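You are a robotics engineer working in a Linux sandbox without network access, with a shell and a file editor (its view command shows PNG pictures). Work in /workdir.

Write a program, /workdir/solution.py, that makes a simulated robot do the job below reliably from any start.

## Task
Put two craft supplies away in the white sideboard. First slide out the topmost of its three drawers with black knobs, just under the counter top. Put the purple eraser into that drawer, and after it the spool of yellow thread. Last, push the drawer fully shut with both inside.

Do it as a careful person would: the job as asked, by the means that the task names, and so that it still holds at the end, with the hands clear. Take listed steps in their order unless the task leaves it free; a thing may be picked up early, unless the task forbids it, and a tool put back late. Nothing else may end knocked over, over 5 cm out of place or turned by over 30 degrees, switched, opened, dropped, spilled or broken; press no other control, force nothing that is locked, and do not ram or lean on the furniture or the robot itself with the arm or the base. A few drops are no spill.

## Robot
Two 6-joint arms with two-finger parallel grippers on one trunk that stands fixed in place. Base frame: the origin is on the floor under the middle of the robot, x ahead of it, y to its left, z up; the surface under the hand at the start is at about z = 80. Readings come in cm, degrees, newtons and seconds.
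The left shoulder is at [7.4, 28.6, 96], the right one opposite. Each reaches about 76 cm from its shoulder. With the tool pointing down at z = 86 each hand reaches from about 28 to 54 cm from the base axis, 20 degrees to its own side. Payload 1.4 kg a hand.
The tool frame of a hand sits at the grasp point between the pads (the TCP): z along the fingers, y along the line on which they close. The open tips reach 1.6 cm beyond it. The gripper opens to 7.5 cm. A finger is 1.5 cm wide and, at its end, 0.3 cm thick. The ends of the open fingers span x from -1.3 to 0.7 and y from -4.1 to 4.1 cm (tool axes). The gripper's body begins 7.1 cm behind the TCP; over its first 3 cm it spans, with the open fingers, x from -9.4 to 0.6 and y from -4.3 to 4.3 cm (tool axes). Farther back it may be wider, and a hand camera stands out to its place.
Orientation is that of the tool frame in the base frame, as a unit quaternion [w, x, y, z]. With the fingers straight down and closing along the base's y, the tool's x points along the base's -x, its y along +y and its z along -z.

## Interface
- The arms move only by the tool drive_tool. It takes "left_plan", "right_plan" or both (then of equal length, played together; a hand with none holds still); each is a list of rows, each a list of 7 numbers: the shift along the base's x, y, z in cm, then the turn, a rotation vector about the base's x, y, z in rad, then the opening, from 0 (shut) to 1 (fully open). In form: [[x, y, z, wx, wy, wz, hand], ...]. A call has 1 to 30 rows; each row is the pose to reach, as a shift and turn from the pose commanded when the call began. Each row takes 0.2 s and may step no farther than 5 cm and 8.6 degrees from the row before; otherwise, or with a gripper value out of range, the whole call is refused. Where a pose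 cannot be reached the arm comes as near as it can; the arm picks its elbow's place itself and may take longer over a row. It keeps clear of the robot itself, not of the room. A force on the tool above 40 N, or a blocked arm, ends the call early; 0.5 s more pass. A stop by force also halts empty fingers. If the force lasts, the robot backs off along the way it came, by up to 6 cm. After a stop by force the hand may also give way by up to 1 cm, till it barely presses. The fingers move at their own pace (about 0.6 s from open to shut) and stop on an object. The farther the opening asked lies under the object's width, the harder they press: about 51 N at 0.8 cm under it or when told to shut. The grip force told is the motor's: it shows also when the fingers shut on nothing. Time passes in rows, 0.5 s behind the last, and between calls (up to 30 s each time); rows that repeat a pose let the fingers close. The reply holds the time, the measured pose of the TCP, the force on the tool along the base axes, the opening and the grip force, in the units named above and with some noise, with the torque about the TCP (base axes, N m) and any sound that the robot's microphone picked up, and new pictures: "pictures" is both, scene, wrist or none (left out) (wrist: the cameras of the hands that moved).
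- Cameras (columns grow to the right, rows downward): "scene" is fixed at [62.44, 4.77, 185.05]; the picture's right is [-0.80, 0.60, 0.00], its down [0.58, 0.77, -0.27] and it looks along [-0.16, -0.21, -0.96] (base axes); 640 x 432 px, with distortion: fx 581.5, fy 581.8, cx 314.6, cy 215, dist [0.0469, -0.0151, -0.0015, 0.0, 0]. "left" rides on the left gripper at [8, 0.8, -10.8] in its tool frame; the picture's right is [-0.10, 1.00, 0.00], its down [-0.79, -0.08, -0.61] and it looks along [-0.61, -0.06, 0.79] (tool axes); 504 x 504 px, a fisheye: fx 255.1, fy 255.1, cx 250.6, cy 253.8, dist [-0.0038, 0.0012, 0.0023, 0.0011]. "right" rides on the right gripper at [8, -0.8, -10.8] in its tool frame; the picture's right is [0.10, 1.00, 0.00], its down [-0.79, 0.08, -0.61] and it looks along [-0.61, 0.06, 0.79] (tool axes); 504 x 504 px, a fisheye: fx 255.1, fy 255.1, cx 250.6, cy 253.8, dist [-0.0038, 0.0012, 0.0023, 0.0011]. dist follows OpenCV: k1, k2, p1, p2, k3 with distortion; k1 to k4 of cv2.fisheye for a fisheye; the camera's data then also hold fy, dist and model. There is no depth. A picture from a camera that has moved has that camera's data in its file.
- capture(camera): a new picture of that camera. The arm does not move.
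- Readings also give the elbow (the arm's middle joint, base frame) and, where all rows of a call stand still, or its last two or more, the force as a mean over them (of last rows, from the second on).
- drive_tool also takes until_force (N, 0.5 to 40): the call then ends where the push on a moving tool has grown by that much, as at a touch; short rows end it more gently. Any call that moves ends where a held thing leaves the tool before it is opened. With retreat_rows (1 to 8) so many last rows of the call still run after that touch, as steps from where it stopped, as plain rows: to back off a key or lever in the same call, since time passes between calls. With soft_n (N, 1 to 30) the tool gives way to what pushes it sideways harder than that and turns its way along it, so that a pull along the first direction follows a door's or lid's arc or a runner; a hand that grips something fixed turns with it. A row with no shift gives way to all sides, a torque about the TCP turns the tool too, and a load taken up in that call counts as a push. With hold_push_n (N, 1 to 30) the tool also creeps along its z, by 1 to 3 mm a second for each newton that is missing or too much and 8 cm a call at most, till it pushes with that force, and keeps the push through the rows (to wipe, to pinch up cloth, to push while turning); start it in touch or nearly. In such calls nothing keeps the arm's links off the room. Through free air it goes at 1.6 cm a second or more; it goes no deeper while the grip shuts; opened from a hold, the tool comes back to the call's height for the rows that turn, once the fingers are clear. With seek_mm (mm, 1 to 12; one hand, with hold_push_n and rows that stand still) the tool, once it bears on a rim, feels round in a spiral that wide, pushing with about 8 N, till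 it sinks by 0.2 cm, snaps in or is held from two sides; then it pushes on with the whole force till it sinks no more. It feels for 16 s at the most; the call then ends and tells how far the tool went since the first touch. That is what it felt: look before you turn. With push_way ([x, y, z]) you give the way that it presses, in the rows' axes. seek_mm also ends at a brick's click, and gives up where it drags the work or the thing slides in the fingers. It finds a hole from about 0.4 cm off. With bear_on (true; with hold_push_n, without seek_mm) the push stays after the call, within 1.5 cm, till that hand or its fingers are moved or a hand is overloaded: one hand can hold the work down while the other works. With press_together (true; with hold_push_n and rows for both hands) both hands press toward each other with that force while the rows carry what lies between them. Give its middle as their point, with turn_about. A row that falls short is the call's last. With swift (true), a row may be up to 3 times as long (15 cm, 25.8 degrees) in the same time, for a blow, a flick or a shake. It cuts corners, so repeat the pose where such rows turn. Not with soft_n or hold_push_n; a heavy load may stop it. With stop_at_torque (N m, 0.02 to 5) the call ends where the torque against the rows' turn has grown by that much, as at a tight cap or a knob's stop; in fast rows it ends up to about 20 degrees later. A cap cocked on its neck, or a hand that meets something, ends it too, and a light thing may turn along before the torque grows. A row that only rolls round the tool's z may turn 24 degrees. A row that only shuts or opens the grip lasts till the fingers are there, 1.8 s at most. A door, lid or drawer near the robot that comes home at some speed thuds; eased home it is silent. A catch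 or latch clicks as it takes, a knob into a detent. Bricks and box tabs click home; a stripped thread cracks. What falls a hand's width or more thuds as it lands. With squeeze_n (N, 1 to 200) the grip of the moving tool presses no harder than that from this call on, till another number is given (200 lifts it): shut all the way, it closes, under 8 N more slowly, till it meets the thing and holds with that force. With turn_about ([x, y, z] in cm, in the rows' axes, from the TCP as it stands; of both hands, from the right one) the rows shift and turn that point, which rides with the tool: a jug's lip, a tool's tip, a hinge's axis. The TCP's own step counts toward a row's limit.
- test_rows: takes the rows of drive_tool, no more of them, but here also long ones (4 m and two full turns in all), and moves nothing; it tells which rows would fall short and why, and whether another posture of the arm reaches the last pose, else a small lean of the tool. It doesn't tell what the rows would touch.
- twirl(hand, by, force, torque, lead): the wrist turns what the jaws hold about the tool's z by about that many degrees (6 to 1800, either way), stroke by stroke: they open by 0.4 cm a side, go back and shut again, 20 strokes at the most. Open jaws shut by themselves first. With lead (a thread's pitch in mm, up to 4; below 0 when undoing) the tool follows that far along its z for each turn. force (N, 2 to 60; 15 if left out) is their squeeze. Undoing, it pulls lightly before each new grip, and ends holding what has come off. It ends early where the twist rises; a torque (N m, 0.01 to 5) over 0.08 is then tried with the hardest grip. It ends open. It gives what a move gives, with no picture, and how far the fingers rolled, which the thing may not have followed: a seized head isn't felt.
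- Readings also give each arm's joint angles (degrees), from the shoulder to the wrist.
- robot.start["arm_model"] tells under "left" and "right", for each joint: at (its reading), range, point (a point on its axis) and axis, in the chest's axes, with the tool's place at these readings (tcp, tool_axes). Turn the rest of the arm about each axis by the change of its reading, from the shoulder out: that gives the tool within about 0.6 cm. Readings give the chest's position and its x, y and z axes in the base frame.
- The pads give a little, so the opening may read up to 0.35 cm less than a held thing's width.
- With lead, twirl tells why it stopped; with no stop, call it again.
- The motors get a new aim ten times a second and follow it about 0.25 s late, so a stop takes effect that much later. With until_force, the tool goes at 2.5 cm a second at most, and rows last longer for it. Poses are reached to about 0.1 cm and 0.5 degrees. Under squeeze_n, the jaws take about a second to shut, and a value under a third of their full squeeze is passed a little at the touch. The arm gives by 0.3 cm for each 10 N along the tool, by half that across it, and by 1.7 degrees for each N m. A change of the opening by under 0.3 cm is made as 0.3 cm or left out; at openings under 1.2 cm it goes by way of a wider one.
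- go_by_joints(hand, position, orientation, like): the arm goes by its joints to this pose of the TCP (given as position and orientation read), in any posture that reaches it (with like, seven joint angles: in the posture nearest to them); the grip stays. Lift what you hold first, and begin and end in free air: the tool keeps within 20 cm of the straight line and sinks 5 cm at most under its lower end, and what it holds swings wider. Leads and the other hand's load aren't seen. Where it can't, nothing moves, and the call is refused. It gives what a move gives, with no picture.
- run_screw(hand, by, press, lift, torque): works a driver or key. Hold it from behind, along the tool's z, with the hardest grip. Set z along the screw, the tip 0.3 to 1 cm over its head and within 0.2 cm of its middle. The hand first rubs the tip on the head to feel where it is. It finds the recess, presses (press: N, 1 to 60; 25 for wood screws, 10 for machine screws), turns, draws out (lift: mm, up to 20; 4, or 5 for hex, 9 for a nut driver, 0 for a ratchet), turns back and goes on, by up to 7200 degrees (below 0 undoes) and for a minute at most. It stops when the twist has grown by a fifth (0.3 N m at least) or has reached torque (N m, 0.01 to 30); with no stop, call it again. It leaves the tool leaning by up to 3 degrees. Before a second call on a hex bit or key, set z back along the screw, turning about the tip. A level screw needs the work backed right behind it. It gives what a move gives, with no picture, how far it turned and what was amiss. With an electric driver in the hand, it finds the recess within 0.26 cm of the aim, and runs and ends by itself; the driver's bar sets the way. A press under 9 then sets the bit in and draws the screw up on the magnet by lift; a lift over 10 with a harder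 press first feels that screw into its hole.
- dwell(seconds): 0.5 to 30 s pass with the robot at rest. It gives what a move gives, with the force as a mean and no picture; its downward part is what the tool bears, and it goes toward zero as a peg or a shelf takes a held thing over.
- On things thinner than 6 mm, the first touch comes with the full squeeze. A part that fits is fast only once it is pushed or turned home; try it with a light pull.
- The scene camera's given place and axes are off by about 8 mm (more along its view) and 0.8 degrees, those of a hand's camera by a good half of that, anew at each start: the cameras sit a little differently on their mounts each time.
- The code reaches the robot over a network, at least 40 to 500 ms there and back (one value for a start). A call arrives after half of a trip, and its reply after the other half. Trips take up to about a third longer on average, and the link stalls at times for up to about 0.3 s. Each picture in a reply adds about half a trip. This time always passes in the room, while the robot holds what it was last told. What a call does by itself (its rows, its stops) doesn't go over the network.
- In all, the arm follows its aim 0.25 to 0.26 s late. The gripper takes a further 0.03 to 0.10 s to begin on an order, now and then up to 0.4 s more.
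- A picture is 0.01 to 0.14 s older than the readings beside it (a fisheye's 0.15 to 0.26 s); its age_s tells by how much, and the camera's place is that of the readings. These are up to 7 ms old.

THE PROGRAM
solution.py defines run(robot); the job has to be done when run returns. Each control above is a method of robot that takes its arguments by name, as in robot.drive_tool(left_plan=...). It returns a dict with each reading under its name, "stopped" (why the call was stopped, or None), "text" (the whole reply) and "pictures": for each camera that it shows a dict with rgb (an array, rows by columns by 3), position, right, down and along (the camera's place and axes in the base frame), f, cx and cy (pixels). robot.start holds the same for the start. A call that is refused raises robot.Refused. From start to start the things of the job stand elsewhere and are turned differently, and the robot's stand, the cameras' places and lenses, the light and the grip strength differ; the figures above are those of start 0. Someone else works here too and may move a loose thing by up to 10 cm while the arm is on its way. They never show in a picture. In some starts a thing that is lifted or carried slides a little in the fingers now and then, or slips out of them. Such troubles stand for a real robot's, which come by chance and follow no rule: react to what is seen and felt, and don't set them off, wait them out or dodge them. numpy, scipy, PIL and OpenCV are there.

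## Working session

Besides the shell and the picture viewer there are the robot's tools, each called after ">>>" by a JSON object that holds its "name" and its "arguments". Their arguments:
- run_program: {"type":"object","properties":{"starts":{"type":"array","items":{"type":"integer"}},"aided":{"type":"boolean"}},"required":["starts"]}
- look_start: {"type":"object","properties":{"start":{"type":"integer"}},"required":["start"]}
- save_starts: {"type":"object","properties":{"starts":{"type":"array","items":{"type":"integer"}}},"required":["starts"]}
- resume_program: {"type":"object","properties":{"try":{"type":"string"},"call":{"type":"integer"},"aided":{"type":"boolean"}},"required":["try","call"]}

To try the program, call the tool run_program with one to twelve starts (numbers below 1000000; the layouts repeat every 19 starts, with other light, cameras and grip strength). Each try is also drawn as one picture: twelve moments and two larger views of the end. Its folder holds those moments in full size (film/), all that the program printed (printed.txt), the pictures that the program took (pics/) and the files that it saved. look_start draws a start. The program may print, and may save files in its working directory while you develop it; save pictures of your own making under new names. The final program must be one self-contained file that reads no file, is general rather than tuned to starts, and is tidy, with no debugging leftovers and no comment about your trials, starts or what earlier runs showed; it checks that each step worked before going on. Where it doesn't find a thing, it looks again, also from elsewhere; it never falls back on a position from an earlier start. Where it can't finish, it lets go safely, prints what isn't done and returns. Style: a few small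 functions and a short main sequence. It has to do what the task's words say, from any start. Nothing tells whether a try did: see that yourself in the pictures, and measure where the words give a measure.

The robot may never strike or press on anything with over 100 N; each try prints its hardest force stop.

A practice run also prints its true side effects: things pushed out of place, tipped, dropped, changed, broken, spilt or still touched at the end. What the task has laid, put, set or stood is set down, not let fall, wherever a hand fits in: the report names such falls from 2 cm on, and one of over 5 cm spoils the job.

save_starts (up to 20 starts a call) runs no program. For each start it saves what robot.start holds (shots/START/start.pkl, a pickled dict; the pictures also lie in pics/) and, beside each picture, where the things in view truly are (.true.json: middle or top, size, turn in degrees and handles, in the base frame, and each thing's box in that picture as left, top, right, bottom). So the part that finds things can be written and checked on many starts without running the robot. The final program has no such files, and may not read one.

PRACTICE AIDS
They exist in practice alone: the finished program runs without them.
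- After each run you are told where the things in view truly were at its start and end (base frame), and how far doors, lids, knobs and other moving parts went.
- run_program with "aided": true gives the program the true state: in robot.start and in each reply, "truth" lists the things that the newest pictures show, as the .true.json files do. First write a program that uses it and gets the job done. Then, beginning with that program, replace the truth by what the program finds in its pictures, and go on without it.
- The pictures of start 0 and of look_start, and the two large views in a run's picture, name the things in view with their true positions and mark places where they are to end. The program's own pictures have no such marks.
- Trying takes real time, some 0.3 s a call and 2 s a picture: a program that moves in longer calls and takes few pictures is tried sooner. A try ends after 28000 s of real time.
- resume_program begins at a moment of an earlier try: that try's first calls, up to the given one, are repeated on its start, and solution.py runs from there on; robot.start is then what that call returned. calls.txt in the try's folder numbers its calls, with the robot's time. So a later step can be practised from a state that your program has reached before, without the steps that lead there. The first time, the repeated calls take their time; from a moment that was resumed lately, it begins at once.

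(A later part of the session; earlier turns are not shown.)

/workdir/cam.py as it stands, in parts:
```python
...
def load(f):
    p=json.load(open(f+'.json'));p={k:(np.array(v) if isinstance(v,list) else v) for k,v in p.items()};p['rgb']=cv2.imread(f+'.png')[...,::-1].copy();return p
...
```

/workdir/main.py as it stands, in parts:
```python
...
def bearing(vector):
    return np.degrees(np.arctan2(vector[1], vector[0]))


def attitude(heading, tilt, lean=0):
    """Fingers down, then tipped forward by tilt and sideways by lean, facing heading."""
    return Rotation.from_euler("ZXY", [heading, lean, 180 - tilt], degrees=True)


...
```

```bash
cd /workdir && ls && cat main.py
```

```text
an.py
base.py
cam.py
e1.py
kin.py
main.py
meas.py
meas2.py
meas3.py
meas4.py
mm.py
mont.py
ov.py
pics
pnp.py
reach1.py
runs
shots
solution.py
start0
tab.py
tmp
tv.py
"""Slide out the sideboard's top drawer, put the eraser and the spool in, and shut it.

Lengths are in cm, angles in degrees. A pose is a pair (position, Rotation) of the TCP.
"""
import itertools
from collections import namedtuple

import cv2
import numpy as np
from scipy.optimize import least_squares
from scipy.spatial.transform import Rotation

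UP = np.array([0.0, 0.0, 1.0])

# The sideboard's build, in axes (out, side, up) from the head of the top drawer's knob.
COUNTER_Z, KNOB_Z, FLOOR_Z = 80.0, 66.0, 57.6
KNOBS = np.array([[0, 0, 0], [0, 0, -23.6], [0, 0, -47.2], [0, 26.9, -0.3], [0, -26.9, -0.3]])
KNOB_WIDTH = 3.5
COUNTER_EDGE, DRAWER_FRONT, DRAWER_HALF_WIDTH = -0.5, -5.3, 17.3

# The hand, in tool axes.
FULL_OPENING = 7.5
TIP_CORNERS = np.array([[0.7, -3.9, 1.6], [0.7, 3.9, 1.6]])
WRIST, WRIST_REACH = np.array([-4.4, 0, -24.0]), 50.3
TRAVEL_Z = 94.0


class Unfinished(Exception):
    """A step could not be done."""


# ---------------------------------------------------------------- shapes

def box(*size):
    return np.array(list(itertools.product(*[(-s / 2, s / 2) for s in size])))


def rings(*radii_and_heights):
    turn = np.linspace(0, 2 * np.pi, 24, endpoint=False)
    return np.vstack([np.c_[r * np.cos(turn), r * np.sin(turn), np.full(24, h)]
                      for r, h in radii_and_heights])


def purple(r, g, b):
    return np.where((r > 1.05 * g) & (b > 0.8 * r), (b - g) / (b + g + 10), 0), b - g


def yellow(r, g, b):
    return np.where((r > g) & (g > 0.48 * r), (g - b) / (g + b + 10), 0), g - b


# One way a thing can rest: the points of its coloured part (x along its length), its width
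# between the fingers, and whether it looks the same from all sides.
Rest = namedtuple("Rest", "points width round")
Thing = namedtuple("Thing", "name colour rests")
Place = namedtuple("Place", "position yaw rest in_drawer")

KNOB_HEAD = rings((KNOB_WIDTH / 2, 0), (1.3, 0.4), (1.3, -0.4))[:, ::-1]
REEL = rings((1.4, -2.15), (1.4, 2.15))
ERASER = Thing("eraser", purple, [Rest(box(4.1, 2.2, 1.2) + 0.6 * UP, 2.2, False),
                                  Rest(box(4.1, 1.2, 2.2) + 1.1 * UP, 1.2, False)])
SPOOL = Thing("spool", yellow, [Rest(REEL + 2.15 * UP, 2.8, True),
                                Rest(REEL[:, ::-1] + 1.4 * UP, 2.8, False)])


# ---------------------------------------------------------------- geometry

def turn(yaw):
    return Rotation.from_euler("z", yaw, degrees=True)


def bearing(vector):
    return np.degrees(np.arctan2(vector[1], vector[0]))


def attitude(heading, tilt, lean=0):
    """Fingers down, then tipped forward by tilt and sideways by lean, facing heading."""
    return Rotation.from_euler("ZXY", [heading, lean, 180 - tilt], degrees=True)


def at_height(position, z):
    return np.array([position[0], position[1], z])


class Sideboard:
    """Where the sideboard stands, and how far its top drawer is out."""

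    def __init__(self, knob, yaw):
        self.knob, self.yaw, self.pulled = knob, yaw, 0.0

    def point(self, out, side, z):
        return at_height(self.knob, z) + turn(self.yaw).apply([out, side, 0])

    def local(self, points):
        return turn(-self.yaw).apply(points - at_height(self.knob, 0))

    def room(self, points):
        """The least distance of the points from the rim of the open drawer; below 0 outside."""
        out, side, _ = np.atleast_2d(self.local(points)).T
        return np.min([out - COUNTER_EDGE, self.pulled + DRAWER_FRONT - out,
                       DRAWER_HALF_WIDTH - abs(side)])


# ---------------------------------------------------------------- cameras

def lens(picture):
    return np.array([[picture["f"], 0, picture["cx"]], [0, picture["fy"], picture["cy"]], [0, 0, 1.0]])


def axes(picture):
    return np.c_[picture["right"], picture["down"], picture["along"]]


def project(picture, points):
    seen = ((points - picture["position"]) @ axes(picture)).reshape(-1, 1, 3)
    model = cv2.fisheye if picture["model"] == "fisheye" else cv2
    pixels, _ = model.projectPoints(seen, np.zeros(3), np.zeros(3), lens(picture), picture["dist"])
    return pixels.reshape(-1, 2)


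def on_level(picture, pixel, z):
    """Where the pixel's line of sight comes down to the height z, or None."""
    model = cv2.fisheye if picture["model"] == "fisheye" else cv2
    flat = model.undistortPoints(np.float64(pixel).reshape(1, 1, 2), lens(picture), picture["dist"])
    ray = axes(picture) @ np.append(flat, 1)
    drop = z - picture["position"][2]
    return picture["position"] + ray * drop / ray[2] if drop < 0 and ray[2] < -0.1 else None


def adjusted(picture, change):
    """The picture with its camera shifted and turned along the camera's own axes."""
    old = axes(picture)
    right, down, along = (old @ Rotation.from_rotvec(change[3:], degrees=True).as_matrix()).T
    return dict(picture, position=picture["position"] + old @ change[:3],
                right=right, down=down, along=along)


def brightness(picture):
    return cv2.GaussianBlur(picture["rgb"].astype(np.float32), (0, 0), 0.8).max(axis=2)


def contours(mask):
    found, _ = cv2.findContours(mask.astype(np.uint8), cv2.RETR_EXTERNAL, cv2.CHAIN_APPROX_NONE)
    return [c.reshape(-1, 2) for c in found]


def fingertip(bright, expected):
    """The pixel of the dark fingertip that points up near the expected one, or None."""
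    corner = np.int32(expected) - 30
    window = bright[corner[1]:corner[1] + 66, corner[0]:corner[0] + 60]
    dark, light = np.percentile(window, [3, 65])
    if light < 1.7 * dark:
        return None
    finger = max(contours(window < dark + 0.35 * (light - dark)), key=cv2.contourArea)
    top = finger[finger[:, 1] <= finger[:, 1].min() + 2]
    if top[:, 1].min() < 3 or finger[:, 1].max() < 65 or np.ptp(top[:, 0]) > 10:
        return None
    return corner + [top[:, 0].mean(), top[:, 1].min() - 0.5]


def mount_error(picture, bright, tips):
    """How the hand's camera sits off its given place, told by the fingertips; None if unseen."""
    seen = [fingertip(bright, pixel) for pixel in project(picture, tips)]
    if any(pixel is None for pixel in seen):
        return None
    fit = least_squares(lambda change: np.append(
        project(adjusted(picture, change), tips) - seen, change / 0.5), np.zeros(6))
    return fit.x if fit.cost < 15 else None


# ---------------------------------------------------------------- seeing

WAYS = rings((1, 0))[:, :2]


def outline(pixels):
    """How far the pixels reach in each direction of the picture."""
    return (pixels @ WAYS.T).max(axis=0)


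def fit_shape(picture, seen, points, guess, yaws, slack):
    """Position, yaw and relative misfit of the shape whose outline matches the seen one."""
    def misfit(v):
        shown = outline(project(picture, turn(v[3]).apply(points) + v[:3]))
        return np.r_[(shown - seen) / 2.5, (v[:3] - guess) / slack, (v[3] - yaw) / yaw_slack]

    yaw_slack = 2 if len(yaws) == 1 else 200
    fits = []
    for yaw in yaws:
        fits.append(least_squares(misfit, np.append(guess, yaw), x_scale=[1, 1, 1, 30], max_nfev=20))
    best = min(fits, key=lambda fit: fit.cost)
    radius = seen.mean()
    return best.x[:3], best.x[3], 2.5 * np.sqrt(2 * best.cost / len(seen)) / (radius + 5)


def dark_spots(picture):
    """Middles and outlines of the roundish dark spots on a light ground."""
    bright = brightness(picture)
    ground = cv2.morphologyEx(bright, cv2.MORPH_CLOSE, np.ones((71, 71), np.uint8))
    spots = []
    for edge in contours(bright < 0.55 * ground):
        middle, radius = cv2.minEnclosingCircle(edge)
        if 3 < radius < 40 and cv2.contourArea(edge) > 0.45 * np.pi * radius ** 2:
            spots.append((np.array(middle), outline(edge) + 0.3))
    return spots


def see_sideboard(picture):
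    """The sideboard, from the pattern of its knobs; None unless four of them match."""
    spots = np.array([middle for middle, _ in dark_spots(picture)])
    level = [p for p in (on_level(picture, spot, KNOB_Z) for spot in spots) if p is not None]

    def offsets(v):
        knobs = turn(v[2]).apply(KNOBS) + [v[0], v[1], KNOB_Z]
        gaps = project(adjusted(picture, v[3:]), knobs)[:, None] - spots
        return gaps[range(len(KNOBS)), np.linalg.norm(gaps, axis=2).argmin(axis=1)]

    def misfit(v):
        return np.r_[offsets(v).ravel() / 2, v[3:6] / 0.8, v[6:] / 2.5]

    fits = []
    for top, door in itertools.permutations(level, 2):
        if abs(np.linalg.norm(door - top) - KNOBS[3, 1]) < 9:
            out = np.cross(UP, door - top)
            yaw = bearing(out * np.sign(out @ (picture["position"] - top)))
            fits.append(least_squares(misfit, np.r_[top[:2], yaw, np.zeros(6)],
                                      loss="cauchy", f_scale=2, max_nfev=40))
    for fit in sorted(fits, key=lambda fit: fit.cost):
        matched = np.linalg.norm(offsets(fit.x), axis=1) < 4
        if matched[0] and matched.sum() >= 4:
            return Sideboard(at_height(fit.x, KNOB_Z), fit.x[2])
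    return None


def see_knob(picture, expected, yaw):
    """The middle of the knob's head near the expected place, from a close picture, or None."""
    fits = [fit_shape(picture, seen, KNOB_HEAD, expected, [yaw], 5) for _, seen in dark_spots(picture)]
    fits = [fit for fit in fits if fit[2] < 0.08 and np.linalg.norm(fit[0] - expected) < 8]
    return min(fits, key=lambda fit: fit[2])[0] if fits else None


def coloured_spots(picture, colour):
    """Middles and outlines of the spots of a colour, whatever the cast of the light."""
    rgb = cv2.GaussianBlur(picture["rgb"].astype(np.float32), (0, 0), 0.8)
    high, low = rgb.max(axis=2), rgb.min(axis=2)
    pale = rgb[(low > 0.6 * high) & (high < 250) & (high >= min(np.median(high), 120))]
    white = np.median(pale, axis=0) if len(pale) > 100 else np.ones(3)
    purity, strength = colour(*np.moveaxis(rgb * white.mean() / white, 2, 0))
    core = (purity > 0.16) & (strength > 10)
    core = cv2.morphologyEx(core.astype(np.uint8), cv2.MORPH_OPEN, np.ones((2, 2), np.uint8))
    core = cv2.morphologyEx(core, cv2.MORPH_CLOSE, np.ones((5, 5), np.uint8))
    spots = []
    for edge in contours(core):
        if cv2.contourArea(edge) > 25:
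            near = cv2.fillConvexPoly(np.zeros_like(core), cv2.convexHull(edge), 1)
            level = np.median(strength[near & core > 0])
            near = cv2.dilate(near, np.ones((5, 5), np.uint8)) > 0
            pixels = np.argwhere(near & (strength > 0.45 * level))[:, ::-1]
            spots.append((pixels.mean(axis=0), outline(pixels) + 0.3))
    return spots


def see_thing(picture, thing, board):
    """The place of the thing on the counter or in the open drawer, or None."""
    best, least = None, 0.13
    for middle, seen in coloured_spots(picture, thing.colour):
        for z, rest in itertools.product((COUNTER_Z, FLOOR_Z), thing.rests):
            guess = on_level(picture, middle, z + rest.points[:, 2].mean())
            if guess is None:
                continue
            out, side, _ = board.local(guess)
            if z == COUNTER_Z:
                possible = -42 < out < COUNTER_EDGE + 3 and abs(side) < 50
            else:
                possible = -25 < out < board.pulled and abs(side) < DRAWER_HALF_WIDTH + 4
            if possible:
                yaws = [0] if rest.round else [0, 60, 120]
                position, yaw, misfit = fit_shape(picture, seen, rest.points, at_height(guess, z),
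                                                  yaws, np.array([20, 20, 1.0]))
                misfit *= 1 if rest is thing.rests[0] else 1.5
                if misfit < least:
                    best, least = Place(position, yaw, rest, z == FLOOR_Z), misfit
    return best
```

```bash
cd /workdir && cat base.py && cat kin.py && cat tv.py && cat cam.py && cat mm.py && ls runs
```

```text
import numpy as np, cv2, pickle
from scipy.spatial.transform import Rotation as Rot
np.set_printoptions(precision=2,suppress=True,linewidth=200)
UP=np.array([0,0,1.])
def unit(v):
    v=np.array(v,float);return v/np.linalg.norm(v)
def frame(z,x):
    z=unit(z);x=np.array(x,float);x=unit(x-z*(x@z));return np.c_[x,np.cross(z,x),z]
class Arm:
    def __init__(s,robot,hand):
        s.robot=robot;s.hand=hand;s.r=robot.start;s.grip=1.0
    def pose(s):
        q=s.r[s.hand+'_orientation']
        return np.array(s.r[s.hand+'_position']),Rot.from_quat([*q[1:],q[0]]).as_matrix()
    def rows(s,p,R,step=4.0,grip=None):
        p0,R0=s.pose();R=R0 if R is None else R
        d=np.array(p)-p0;w=Rot.from_matrix(R@R0.T).as_rotvec()
        n=max(1,int(np.ceil(max(np.linalg.norm(d)/step,np.linalg.norm(w)/0.13))))
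        n=min(n,30)
        return [[*map(float,d*k/n),*map(float,w*k/n),s.grip] for k in range(1,n+1)]
    def drive(s,rows,**kw):
        s.r=s.robot.drive_tool(**{s.hand+'_plan':rows},**kw)
        h=s.hand;r=s.r
        print(h,'t',r['t'],r[h+'_position'],'F',r[h+'_ft_force'],'T',r[h+'_wrist_torque'],'op',r[h+'_opening'],r[h+'_finger_force'],'q',r[h+'_joint angles'],r['stopped'] or '')
        return s.r
    def move(s,p,R=None,step=4.0,grip=None,**kw):
        if grip is not None:s.grip=grip
        return s.drive(s.rows(p,R,step),**kw)
    def hand_to(s,g,**kw):
        s.grip=g;return s.drive([[0,0,0,0,0,0,g]]*2,**kw)
def truth(r,name):
    return [t for t in (r['truth']['things'] if isinstance(r['truth'],dict) else r['truth']) if t['name']==name and t['centre'][2]<86][0]
import pickle,numpy as np
from scipy.spatial.transform import Rotation as Rot
from scipy.optimize import least_squares
D=pickle.load(open('/workdir/shots/0/start.pkl','rb'))
def fk(hand,q,M=None,pts=False):
    m=(M or D['arm_model'])[hand]
    R=np.eye(3);t=np.zeros(3);P=[]
    for i in range(7):
        p=np.array(m['point'][i]);a=np.array(m['axis'][i])
        P.append(R@p+t+[0,0,96])
        if not a.any(): continue
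        r=Rot.from_rotvec(a/np.linalg.norm(a)*np.radians(q[i]-m['at'][i])).as_matrix()
        t=R@(p-r@p)+t;R=R@r
    out=(R@np.array(m['tcp'])+t+[0,0,96],R@np.array(m['tool_axes']).T)
    return out+(np.array(P),) if pts else out
IDX=[0,1,3,4,5,6]
def ik(hand,p,R,q0=None,tries=1):
    m=D['arm_model'][hand];rg=np.array(m['range'])[IDX]
    q0=np.array(m['at'] if q0 is None else q0,float)
    def full(x):
        q=np.zeros(7);q[IDX]=x;return q
    def f(x):
        a,b=fk(hand,full(x))
        return np.r_[a-p,Rot.from_matrix(b@R.T).as_rotvec()*30]
    best=None;rng=np.random.default_rng(0)
    for k in range(tries):
        x0=np.clip(q0[IDX],rg[:,0]+1,rg[:,1]-1) if k==0 else rng.uniform(rg[:,0],rg[:,1])
        s=least_squares(f,x0,bounds=(rg[:,0],rg[:,1]),max_nfev=60)
        if best is None or s.cost<best.cost: best=s
        if best.cost<1e-3:break
    return full(best.x),np.sqrt(2*best.cost)
def frame(z,x):
    z=np.array(z,float);z/=np.linalg.norm(z);x=np.array(x,float);x=x-z*(x@z);x/=np.linalg.norm(x)
    return np.c_[x,np.cross(z,x),z]
if __name__=='__main__':
    np.set_printoptions(precision=2,suppress=True)
    for h in('left','right'):
        p,R,P=fk(h,[0,0,0,90,90,90,0],pts=True);print(h,p,R,P,sep='\n')
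    for s in (1,4,18):
        d=pickle.load(open(f'shots/{s}/start.pkl','rb'))
        for h in('left','right'): print(fk(h,d[h+'_joint angles'])[0],d[h+'_position'],d[h+'_joint angles'])
import pickle,json,time,numpy as np,main as M,cam
from scipy.spatial.transform import Rotation as Rot
np.set_printoptions(precision=2,suppress=True,linewidth=200)
def tr(s):
    T={}
    for c in ('scene','left','right'):
        for t in json.load(open(f'shots/{s}/pics/000_{c}.true.json'))['things']:
            if t['name']=='thread spool' and t['centre'][2]>86: continue
            T.setdefault(t['name'],t)
    return T
if __name__=='__main__':
  import sys
  for s in map(int,sys.argv[1:]) if sys.argv[1:] else range(19):
    d=pickle.load(open(f'shots/{s}/start.pkl','rb'));T=tr(s);K=np.array(T['top sideboard drawer']['handles'][0])
    t=time.time();b=M.see_sideboard(d['pictures']['left']);o=f'{s} '+('None' if b is None else f'{(b.knob-K)[:2]} {b.yaw%360-135:.1f}')+' %.1fs'%(time.time()-t)
    B=M.Sideboard(K,135);B.pulled=24
    for th,nm in((M.ERASER,'eraser'),(M.SPOOL,'thread spool')):
        t=time.time();p=M.see_thing(d['pictures']['scene'],th,B)
        o+=' | None' if p is None else f" | {p.position-M.at_height(T[nm]['centre'],80)} "+(f"{(p.yaw-T[nm]['yaw']+90)%180-90:.0f}" if th is M.ERASER else '')+(' ALT' if p.rest is not th.rests[0] else '')+(' DRAWER' if p.in_drawer else '')
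        o+=' %.1fs'%(time.time()-t)
    p=d['pictures']['left'];q=d['left_orientation'];R=Rot.from_quat([*q[1:],q[0]]);tips=R.apply(M.TIP_CORNERS)+d['left_position']
    e=M.mount_error(p,M.brightness(p),tips);o+=f' | {e}'
    print(o)
import numpy as np,cv2,json
np.set_printoptions(precision=2,suppress=True,linewidth=200)
def load(f):
    p=json.load(open(f+'.json'));p={k:(np.array(v) if isinstance(v,list) else v) for k,v in p.items()};p['rgb']=cv2.imread(f+'.png')[...,::-1].copy();return p
def Kof(p): return np.array([[p['f'],0,p['cx']],[0,p['fy'],p['cy']],[0,0,1.]])
def rays(p,uv):
    uv=np.array(uv,float).reshape(-1,1,2)
    f=cv2.fisheye.undistortPoints if p['model']=='fisheye' else cv2.undistortPoints
    x=f(uv,Kof(p),np.array(p['dist'],float)).reshape(-1,2)
    d=x[:,:1]*p['right']+x[:,1:]*p['down']+p['along']
    return d/np.linalg.norm(d,axis=1,keepdims=True)
def proj(p,X):
    c=(np.array(X,float).reshape(-1,3)-p['position'])@np.c_[p['right'],p['down'],p['along']]
    if p['model']=='fisheye':
        r=np.hypot(c[:,0],c[:,1])+1e-9;t=np.arctan2(r,c[:,2]);k=p['dist'];td=t*(1+k[0]*t**2+k[1]*t**4+k[2]*t**6+k[3]*t**8)
        return c[:,:2]*(td/r)[:,None]*[p['f'],p['fy']]+[p['cx'],p['cy']]
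    return cv2.projectPoints(c,np.zeros(3),np.zeros(3),Kof(p),np.array(p['dist'],float))[0].reshape(-1,2)
def tri(obs):
    A=np.zeros((3,3));b=np.zeros(3)
    for p,uv in obs:
        d=rays(p,uv)[0];M=np.eye(3)-np.outer(d,d);A+=M;b+=M@p['position']
    X=np.linalg.solve(A,b);return X,[float(np.round(np.linalg.norm(proj(p,X)[0]-uv),1)) for p,uv in obs]
def onz(p,uv,z):
    d=rays(p,uv);return p['position']+d*((z-p['position'][2])/d[:,2:])
import sys,cv2,numpy as np
# mm.py out ncol scale files...
out,n,sc=sys.argv[1],int(sys.argv[2]),float(sys.argv[3]);ims=[]
for f in sys.argv[4:]:
    im=cv2.imread(f);im=cv2.resize(im,None,fx=sc,fy=sc,interpolation=cv2.INTER_AREA if sc<1 else cv2.INTER_CUBIC)
    p=f.split('/');cv2.putText(im,(p[1][:14]+' ' if p[0]=='runs' else '')+p[-1][:-4],(3,14),0,.5,(0,255,0),1);ims.append(im)
H=max(i.shape[0] for i in ims);W=max(i.shape[1] for i in ims)
ims=[cv2.copyMakeBorder(i,0,H-i.shape[0],0,W-i.shape[1],0) for i in ims]
while len(ims)%n: ims.append(np.zeros_like(ims[0]))
cv2.imwrite(out,np.vstack([np.hstack(ims[i:i+n]) for i in range(0,len(ims),n)]))
002_start0
003_start17
004_start17
005_start17
006_start17
006_start6
```

View /workdir/start0/pics/000_scene.png

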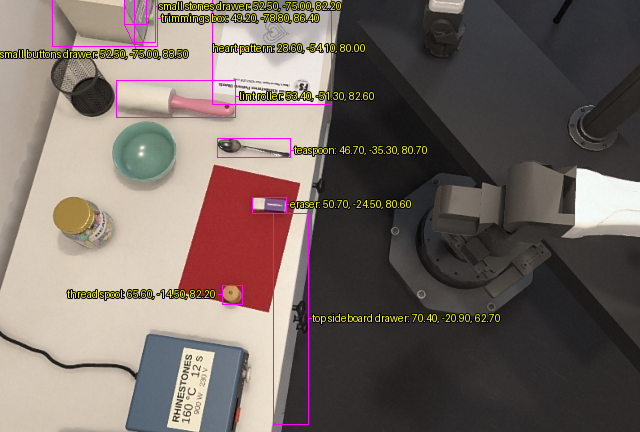

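```bash
cd /workdir && ls runs/004_start17/pics | head -80 && cat runs/004_start17/printed.txt | cut -c1-260 && ls runs/006_start6/pics && cat e1.py
```

```text
000_left.json
000_left.png
000_right.json
000_right.png
000_scene.json
000_scene.png
003_left.json
003_left.png
007_left.json
007_left.png
008_left.json
008_left.png
011_left.json
011_left.png
014_left.json
014_left.png
018_left.json
018_left.png
021_left.json
021_left.png
025_left.json
025_left.png
030_left.json
030_left.png
035_left.json
035_left.png
038_left.json
038_left.png
042_left.json
042_left.png
047_right.json
047_right.png
050_right.json
050_right.png
054_right.json
054_right.png
057_right.json
057_right.png
left t 1.8 [35.91, 17.96, 93.89] F [2.8, -2.8, 1.8] T [0.04, 0.03, 0.12] op 7.5 0.2 q [21.0, -1.0, 0.0, 115.8, 40.9, 86.0, -8.7] 
   err [-0.09 -0.04 -0.11] [0.21 0.27 0.34] then [-0.09 -0.03 -0.11] [0.24 0.38 0.33]
left t 5.3 [31.95, -1.77, 94.17] F [-4.0, 7.1, -2.1] T [-0.07, -0.02, -0.11] op 7.5 0.1 q [53.3, 19.5, 0.0, 90.8, 49.0, 104.6, 33.9] 
   err [-0.05  0.23  0.17] [-0.09 -0.2  -0.03] then [-0.04  0.23  0.17] [-0.11 -0.19  0.08]
left t 9.2 [46.44, 2.73, 76.23] F [-2.7, 1.1, -0.9] T [-0.06, -0.04, 0.08] op 7.5 0.1 q [30.4, 43.5, 0.0, 126.2, -49.0, 77.6, -7.3] 
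   err [-0.06 -0.27  0.23] [-0.09 -0.08  0.17] then [-0.05 -0.27  0.22] [-0.09 -0.08  0.17]
left t 12.2 [47.08, -4.93, 67.45] F [-3.2, 3.1, 5.5] T [0.04, 0.03, -0.07] op 7.5 0.1 q [39.0, 66.0, 0.0, 106.3, -52.1, 84.8, -3.2] 
   err [-0.13 -0.15  0.45] [ 0.09 -0.11 -0.17] then [-0.15 -0.17  0.46] [ 0.09 -0.11 -0.17]
left t 15.0 [52.68, -3.42, 69.36] F [-2.3, 0.9, 1.3] T [-0.03, -0.09, 0.04] op 7.5 0.0 q [33.1, 65.8, 0.0, 97.5, -43.3, 79.9, -5.9] 
   err [-0.05 -0.19  0.36] [-0.22 -0.41  0.19] then [-0.02 -0.16  0.37] [-0.33 -0.54  0.27]
left t 17.6 [54.74, -6.37, 67.69] F [-1.5, 1.4, 2.7] T [0.03, -0.03, -0.05] op 7.5 0.2 q [34.7, 73.2, 0.0, 84.4, -38.1, 81.1, -5.4] 
   err [ 0.2  -0.06  0.69] [-0.35 -0.76 -0.11] then [ 0.19 -0.09  0.72] [-0.39 -0.85 -0.09]
left t 20.3 [55.98, -7.56, 66.74] F [-6.3, 4.8, 4.7] T [-0.06, -0.08, -0.02] op 7.5 0.0 q [35.0, 77.4, 0.0, 76.8, -34.6, 81.3, -5.3] 
   err [ 0.22 -0.02  0.74] [-0.3  -0.78 -0.2 ] then [ 0.23 -0.03  0.68] [-0.3  -0.78 -0.2 ]
left t 23.4 [55.84, -7.7, 66.64] F [-4.3, 4.4, 4.2] T [-0.17, 0.09, -0.25] op 3.49 53.9 q [35.0, 77.6, 0.0, 76.5, -34.5, 80.9, -5.0] 
left t 27.5 [38.94, 10.04, 66.26] F [3.0, -3.3, -0.1] T [0.06, 0.15, 0.09] op 3.44 53.9 q [25.7, 66.7, 0.0, 141.0, -87.4, 74.7, -9.7] 
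   err [ 0.85 -0.1   0.26] [-0.03 -1.14  1.3 ] then [ 0.84 -0.1   0.25] [-0.07 -1.12  1.15]
left t 31.3 [39.18, 9.89, 66.34] F [0.1, -0.1, 0.2] T [-0.01, 0.0, 0.01] op 7.43 0.0 q [25.8, 66.7, 0.0, 140.7, -87.3, 74.8, -9.7] 
left t 32.6 [36.45, 11.73, 67.88] F [-3.1, -0.1, -6.8] T [-0.03, -0.04, 0.08] op 7.43 0.1 q [23.8, 61.9, 0.0, 148.8, -87.6, 71.8, -11.0] 
   err [ 0.49 -0.53 -1.12] [0.52 1.22 0.06] then [ 0.52 -0.54 -1.1 ] [ 0.6   1.12 -0.16]
left t 36.1 [36.75, 11.6, 88.87] F [0.7, 0.7, -2.7] T [-0.07, -0.08, -0.02] op 7.43 0.0 q [29.4, 10.5, 0.0, 115.0, 31.3, 83.1, -14.1] 
   err [ 0.79 -0.66 -1.13] [0.16 1.07 0.01] then [ 0.79 -0.67 -1.13] [0.16 1.07 0.01]
left t 39.0 [43.87, 4.72, 91.7] F [-8.8, 6.4, -3.1] T [-0.07, 0.0, -0.04] op 7.43 0.1 q [34.0, 44.4, 0.0, 56.5, 69.2, 87.8, -11.0] 
   err [ 0.83 -0.47 -0.3 ] [-0.25  0.16 -0.12] then [ 0.85 -0.48 -0.31] [-0.25  0.16 -0.12]
left t 42.7 [29.08, 24.27, 99.32] F [4.9, -2.4, 2.0] T [-0.06, -0.02, -0.02] op 7.43 0.1 q [11.6, 2.2, 0.0, 99.4, 78.8, 89.6, 11.2] 
right t 43.7 [35.87, -25.02, 98.47] F [-1.4, 0.1, 0.2] T [0.0, 0.05, 0.04] op 7.5 0.1 q [8.1, 15.8, 0.0, 85.4, 78.2, 89.7, 8.1] 
   err [-0.13 -0.02  0.47] [ 0.   -0.34 -0.  ] then [-0.13 -0.04  0.48] [ 0.   -0.34 -0.  ]
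right t 47.4 [47.22, -3.5, 90.33] F [-10.4, -7.4, -3.0] T [0.0, -0.06, -0.04] op 7.5 0.0 q [32.7, 48.4, 0.0, 52.7, 63.9, 87.0, -11.3] 
   err [ 0.01 -0.14  0.33] [ 0.11 -0.34 -0.69] then [ 0.01 -0.13  0.34] [ 0.11 -0.34 -0.69]
right t 50.5 [47.54, -3.41, 76.67] F [-7.1, -3.4, 1.2] T [-0.04, 0.01, -0.07] op 7.5 0.1 q [32.6, 56.1, 0.0, 70.3, 38.4, 87.0, -11.4] 
   err [ 0.33 -0.05  0.67] [ 0.27 -0.42 -0.64] then [0.31 0.06 0.66] [ 0.3  -0.53 -0.54]
right t 53.4 [47.26, -3.25, 66.42] F [-0.5, -0.5, 1.4] T [-0.05, 0.04, 0.01] op 2.28 0.0 q [33.0, 68.7, 0.0, 71.1, 24.9, 87.0, -11.4] 
   err [0.05 0.11 0.42] [ 0.27 -0.55 -0.28] then [0.05 0.1  0.42] [ 0.27 -0.55 -0.28]
right t 56.4 [47.12, -3.36, 64.9] F [-3.9, -4.0, 3.1] T [-0.02, -0.01, -0.04] op 2.28 0.1 q [33.0, 71.3, 0.0, 69.5, 24.7, 87.1, -11.5] 
right t 57.6 [47.14, -3.33, 64.61] F [-0.6, -0.3, -0.4] T [-0.02, -0.02, 0.0] op 2.28 0.0 q [33.0, 71.8, 0.0, 69.2, 24.5, 87.1, -11.5] stopped in row 2 (right hand): the force on the tool changed by as much as was asked; the commanded pose now lies on the row'
stopped in row 2 (right hand): the force on the tool changed
  after [47.14, -3.33, 64.61] [-0.3, -0.1, -1.2]
right t 59.7 [47.02, -3.58, 65.25] F [4.6, 3.1, -5.1] T [0.02, -0.03, -0.03] op 2.28 0.0 q [32.8, 70.9, 0.0, 69.5, 25.8, 87.1, -11.5] 
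right t 61.0 [47.34, -3.44, 65.08] F [-5.1, -2.7, 2.9] T [-0.02, 0.09, -0.06] op 2.28 0.1 q [32.8, 71.3, 0.0, 69.1, 25.1, 87.1, -11.5] 
right t 62.2 [47.09, -3.47, 64.49] F [3.3, 2.1, -2.6] T [0.0, -0.01, -0.05] op 2.28 0.1 q [32.9, 72.1, 0.0, 68.8, 24.9, 87.1, -11.5] stopped in row 2 (right hand): the force on the tool changed by as much as was asked; the commanded pose now lies on the row's 
stopped in row 2 (right hand): the force on the tool changed
  after [47.12, -3.52, 64.46] [2.4, 2.2, -2.3]
right t 64.4 [47.25, -3.43, 65.77] F [7.8, 6.5, -5.5] T [-0.07, 0.01, -0.07] op 2.28 0.1 q [32.8, 70.5, 0.0, 68.9, 26.6, 87.0, -11.6] 
right t 65.7 [47.5, -3.17, 65.59] F [-1.9, -1.5, 2.0] T [-0.05, 0.07, 0.01] op 2.28 0.0 q [32.9, 70.8, 0.0, 68.6, 25.7, 87.0, -11.6] 
right t 68.8 [47.35, -3.26, 59.41] F [-4.6, -3.6, 3.4] T [-0.03, 0.0, -0.06] op 2.28 0.0 q [32.9, 81.2, 0.0, 62.8, 21.5, 87.0, -11.6] 
chest axes: [[1.0, 0.0, 0.0], [0.0, 1.0, 0.0], [0.0, 0.0, 1.
  after [47.35, -3.26, 59.41] [-3.6, -2.4, 3.9]
right t 71.6 [47.25, -3.39, 65.93] F [5.2, 3.8, -3.1] T [0.04, -0.02, -0.04] op 2.28 0.0 q [32.8, 70.0, 0.0, 69.6, 26.0, 87.0, -11.7] 
000_left.json
000_left.png
000_right.json
000_right.png
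000_scene.json
000_scene.png
003_right.json
003_right.png
007_right.json
007_right.png
011_right.json
011_right.png
015_right.json
015_right.png
020_left.json
020_left.png
024_left.json
024_left.png
027_left.json
027_left.png
031_left.json
031_left.png
034_left.json
034_left.png
038_left.json
038_left.png
041_left.json
041_left.png
045_left.json
045_left.png
048_left.json
048_left.png
052_left.json
052_left.png
055_left.json
055_left.png
059_left.json
059_left.png
062_left.json
062_left.png
066_left.json
066_left.png
def tilt(a,h): return frame(unit(h)*np.sin(np.radians(a))-UP*np.cos(np.radians(a)),-UP-unit(h))
def run(robot):
    import io,contextlib
    log=[]
    def look(B,tag):
        B.r=robot.dwell(seconds=.5);r=robot.capture(camera=B.hand)
        log.append((B.hand,tag,{k:v for k,v in B.r.items() if k not in('pictures','truth')},r['pictures'][B.hand]))
    with contextlib.redirect_stdout(io.StringIO()):
        B=Arm(robot,'right');B.grip=0
        for P,R in (([56,-22,95],tilt(30,[1,.15,0])),([50,-24,95],tilt(10,[1,.15,0])),([55,-22,95],tilt(25,[1,1,0])),([55,-22,95],tilt(25,[1,-1,0]))):
            B.move(P,R);look(B,'pose')
        B.move([25,-45,100],tilt(0,[1,0,0]))
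        B=Arm(robot,'left');B.grip=0
        B.move([36,18,94],tilt(25,[1,-.6,0]));look(B,'far')
        B.move([52,-10,98],tilt(42,[1,-1,0]));look(B,'first')
        for tag,d,w in (('+x',[3,-3,0],0),('-x',[-4,4,0],0),('+y',[3,3,0],0),('-y',[-3,-3,0],0),('+z',[0,0,4],0),('-z',[0,0,-4],0),('+ry',0,[.1,.1,0]),('-ry',0,[-.1,-.1,0])):
            d=np.zeros(3)+d;w=np.zeros(3)+w
            B.drive([[*(d*k),*(w*k),0] for k in (.5,1,1,1,.75,.5,.25,0,0)]);look(B,tag)
        for P,R in (([46,-4,98],tilt(42,[1,-1,0])),([40,0,102],tilt(40,[1,-1,0])),([36,18,100],tilt(45,[1,-.6,0])),([36,18,94],tilt(25,[1,-.6,0]))):
            B.move(P,R);look(B,'pose')
    pickle.dump(log,open('log.pkl','wb'))
```

```bash
cd /workdir && python3 mm.py tmp/a.png 4 0.8 runs/004_start17/pics/{003,007,011,014,018,025,038,042}_left.png runs/004_start17/pics/{047,050,054,057}_right.png
```

```text
(no output)
```

View /workdir/tmp/a.png

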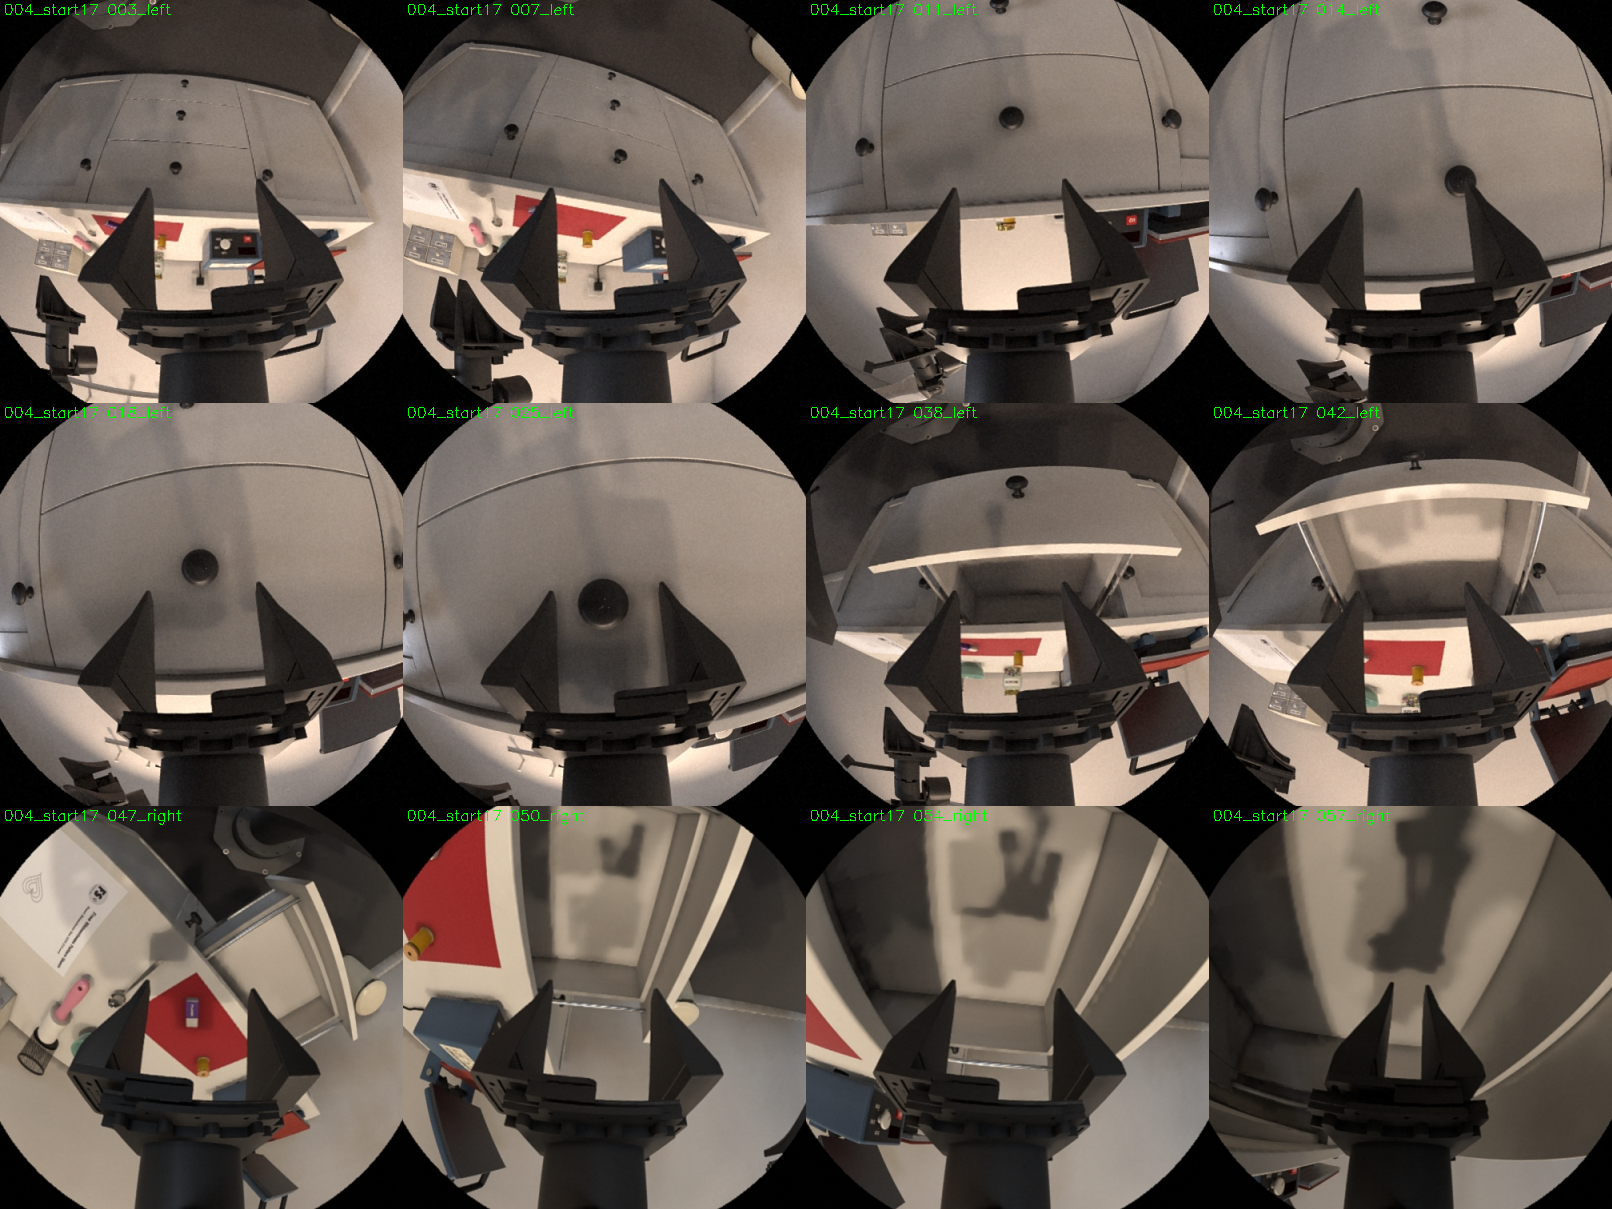

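```bash
cd /workdir && cat > t1.py <<'E'
import numpy as np,main as M,kin,tv,pickle
np.set_printoptions(precision=2,suppress=True,linewidth=200)
print(M.attitude(0,0).as_matrix(),M.attitude(0,30).as_matrix(),M.attitude(90,30,10).as_matrix(),sep='\n')
m=kin.D['arm_model']['right']
for k in m: print(k,np.array(m[k]).tolist())
p,R,P=kin.fk('right',m['at'],pts=True);print((P-p)@R)
for s in range(19):
    T=tv.tr(s);d=pickle.load(open(f'shots/{s}/start.pkl','rb'));e=np.array(T['eraser']['centre']);v=e[:2]-[6,-30];w=np.array(T['thread spool']['centre'])[:2]-[6,-30]
    print(s,'r %.0f'%np.hypot(*v),'alpha %.0f'%((T['eraser']['yaw']-M.bearing(v)+90)%180-90),'spool r %.0f'%np.hypot(*w),np.array(d['left_position']).round(),np.array(d['right_position']).round(),T['eraser']['size'],T['thread spool']['size'])
E
python3 t1.py
```

```text
[[-1.  0.  0.]
 [ 0.  1.  0.]
 [-0.  0. -1.]]
[[-0.87  0.    0.5 ]
 [ 0.    1.    0.  ]
 [-0.5   0.   -0.87]]
[[-0.09 -0.98 -0.15]
 [-0.87  0.    0.5 ]
 [-0.49  0.17 -0.85]]
at [-42.5, 3.23, 0.0, 96.97, 79.16, 90.61, -42.27]
range [[-148.0, 173.0], [-88.0, 118.0], [0.0, 0.0], [2.0, 175.0], [-88.0, 88.0], [2.0, 178.0], [-118.0, 118.0]]
point [[6.0, -30.0, -4.09], [7.48, -31.35, 0.0], [7.48, -31.35, 0.0], [8.57, -32.36, 26.36], [27.14, -49.36, 27.92], [30.11, -52.09, 20.57], [27.2, -49.47, 16.99]]
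axis [[0.0, 0.0, 1.0], [0.6755, 0.7373, 0.0], [0.0, 0.0, 0.0], [0.6755, 0.7373, 0.0], [0.6755, 0.7373, 0.0], [-0.7373, 0.6755, -0.0111], [0.001, -0.0154, -0.9999]]
slides [False, False, False, False, False, False, False]
tcp [22.81, -49.66, 3.89]
tool_axes [[-1.0, 0.004, -0.0011], [0.004, 0.9999, -0.0154], [0.001, -0.0154, -0.9999]]
[[ 16.9   19.71   7.66]
 [ 15.41  18.31   3.59]
 [ 15.41  18.31   3.59]
 [ 14.28  16.9  -22.75]
 [ -4.36  -0.05 -24.03]
 [ -7.33  -2.66 -16.63]
 [ -4.4    0.01 -13.1 ]]
0 r 45 alpha -49 spool r 62 [ 27.   5. 100.] [ 23. -50. 100.] [6.2, 2.2, 1.2] [2.8, 2.8, 4.3]
1 r 42 alpha 83 spool r 55 [27.  4. 97.] [ 33. -31. 100.] [6.2, 2.2, 1.2] [2.8, 2.8, 4.3]
2 r 46 alpha 5 spool r 57 [ 27.   6. 100.] [ 23. -50. 100.] [6.2, 2.2, 1.2] [2.8, 2.8, 4.3]
3 r 56 alpha -32 spool r 55 [ 27.   3. 100.] [ 34. -26. 100.] [6.2, 2.2, 1.2] [2.8, 2.8, 4.3]
4 r 46 alpha 65 spool r 55 [ 28.  -1. 100.] [ 30. -39. 103.] [6.2, 2.2, 1.2] [2.8, 2.8, 4.3]
5 r 59 alpha 23 spool r 52 [ 26.   9. 100.] [ 33. -22. 100.] [6.2, 2.2, 1.2] [2.8, 2.8, 4.3]
6 r 49 alpha 77 spool r 55 [ 27.   4. 100.] [ 23. -50. 100.] [6.2, 2.2, 1.2] [2.8, 2.8, 4.3]
7 r 52 alpha -50 spool r 60 [ 27.   5. 100.] [ 23. -50. 100.] [6.2, 2.2, 1.2] [2.8, 2.8, 4.3]
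8 r 43 alpha -88 spool r 52 [ 27.   2. 100.] [ 30. -26. 100.] [6.2, 2.2, 1.2] [2.8, 2.8, 4.3]
9 r 57 alpha 3 spool r 55 [ 27.   4. 100.] [ 34. -28. 100.] [6.2, 2.2, 1.2] [2.8, 2.8, 4.3]
10 r 54 alpha 50 spool r 49 [ 27.   5. 100.] [ 31. -25. 100.] [6.2, 2.2, 1.2] [2.8, 2.8, 4.3]
11 r 50 alpha -12 spool r 55 [ 26.   7. 100.] [ 31. -25. 100.] [6.2, 2.2, 1.2] [2.8, 2.8, 4.3]
12 r 51 alpha -69 spool r 59 [ 27.   4. 100.] [ 31. -24. 100.] [6.2, 2.2, 1.2] [2.8, 2.8, 4.3]
13 r 39 alpha -34 spool r 56 [ 27.   1. 100.] [ 30. -33. 100.] [6.2, 2.2, 1.2] [2.8, 2.8, 4.3]
14 r 50 alpha 6 spool r 57 [ 27.   4. 100.] [ 32. -23. 100.] [6.2, 2.2, 1.2] [2.8, 2.8, 4.3]
15 r 53 alpha 50 spool r 55 [ 27.   5. 100.] [ 34. -27. 100.] [6.2, 2.2, 1.2] [2.8, 2.8, 4.3]
16 r 53 alpha 5 spool r 55 [ 27.   6. 100.] [ 32. -23. 100.] [6.2, 2.2, 1.2] [2.8, 2.8, 4.3]
17 r 46 alpha -2 spool r 60 [ 27.   6. 100.] [ 34. -25. 100.] [6.2, 2.2, 1.2] [2.8, 2.8, 4.3]
18 r 44 alpha 26 spool r 55 [ 31.  30. 100.] [ 32. -39. 100.] [6.2, 2.2, 1.2] [2.8, 2.8, 4.3]
```

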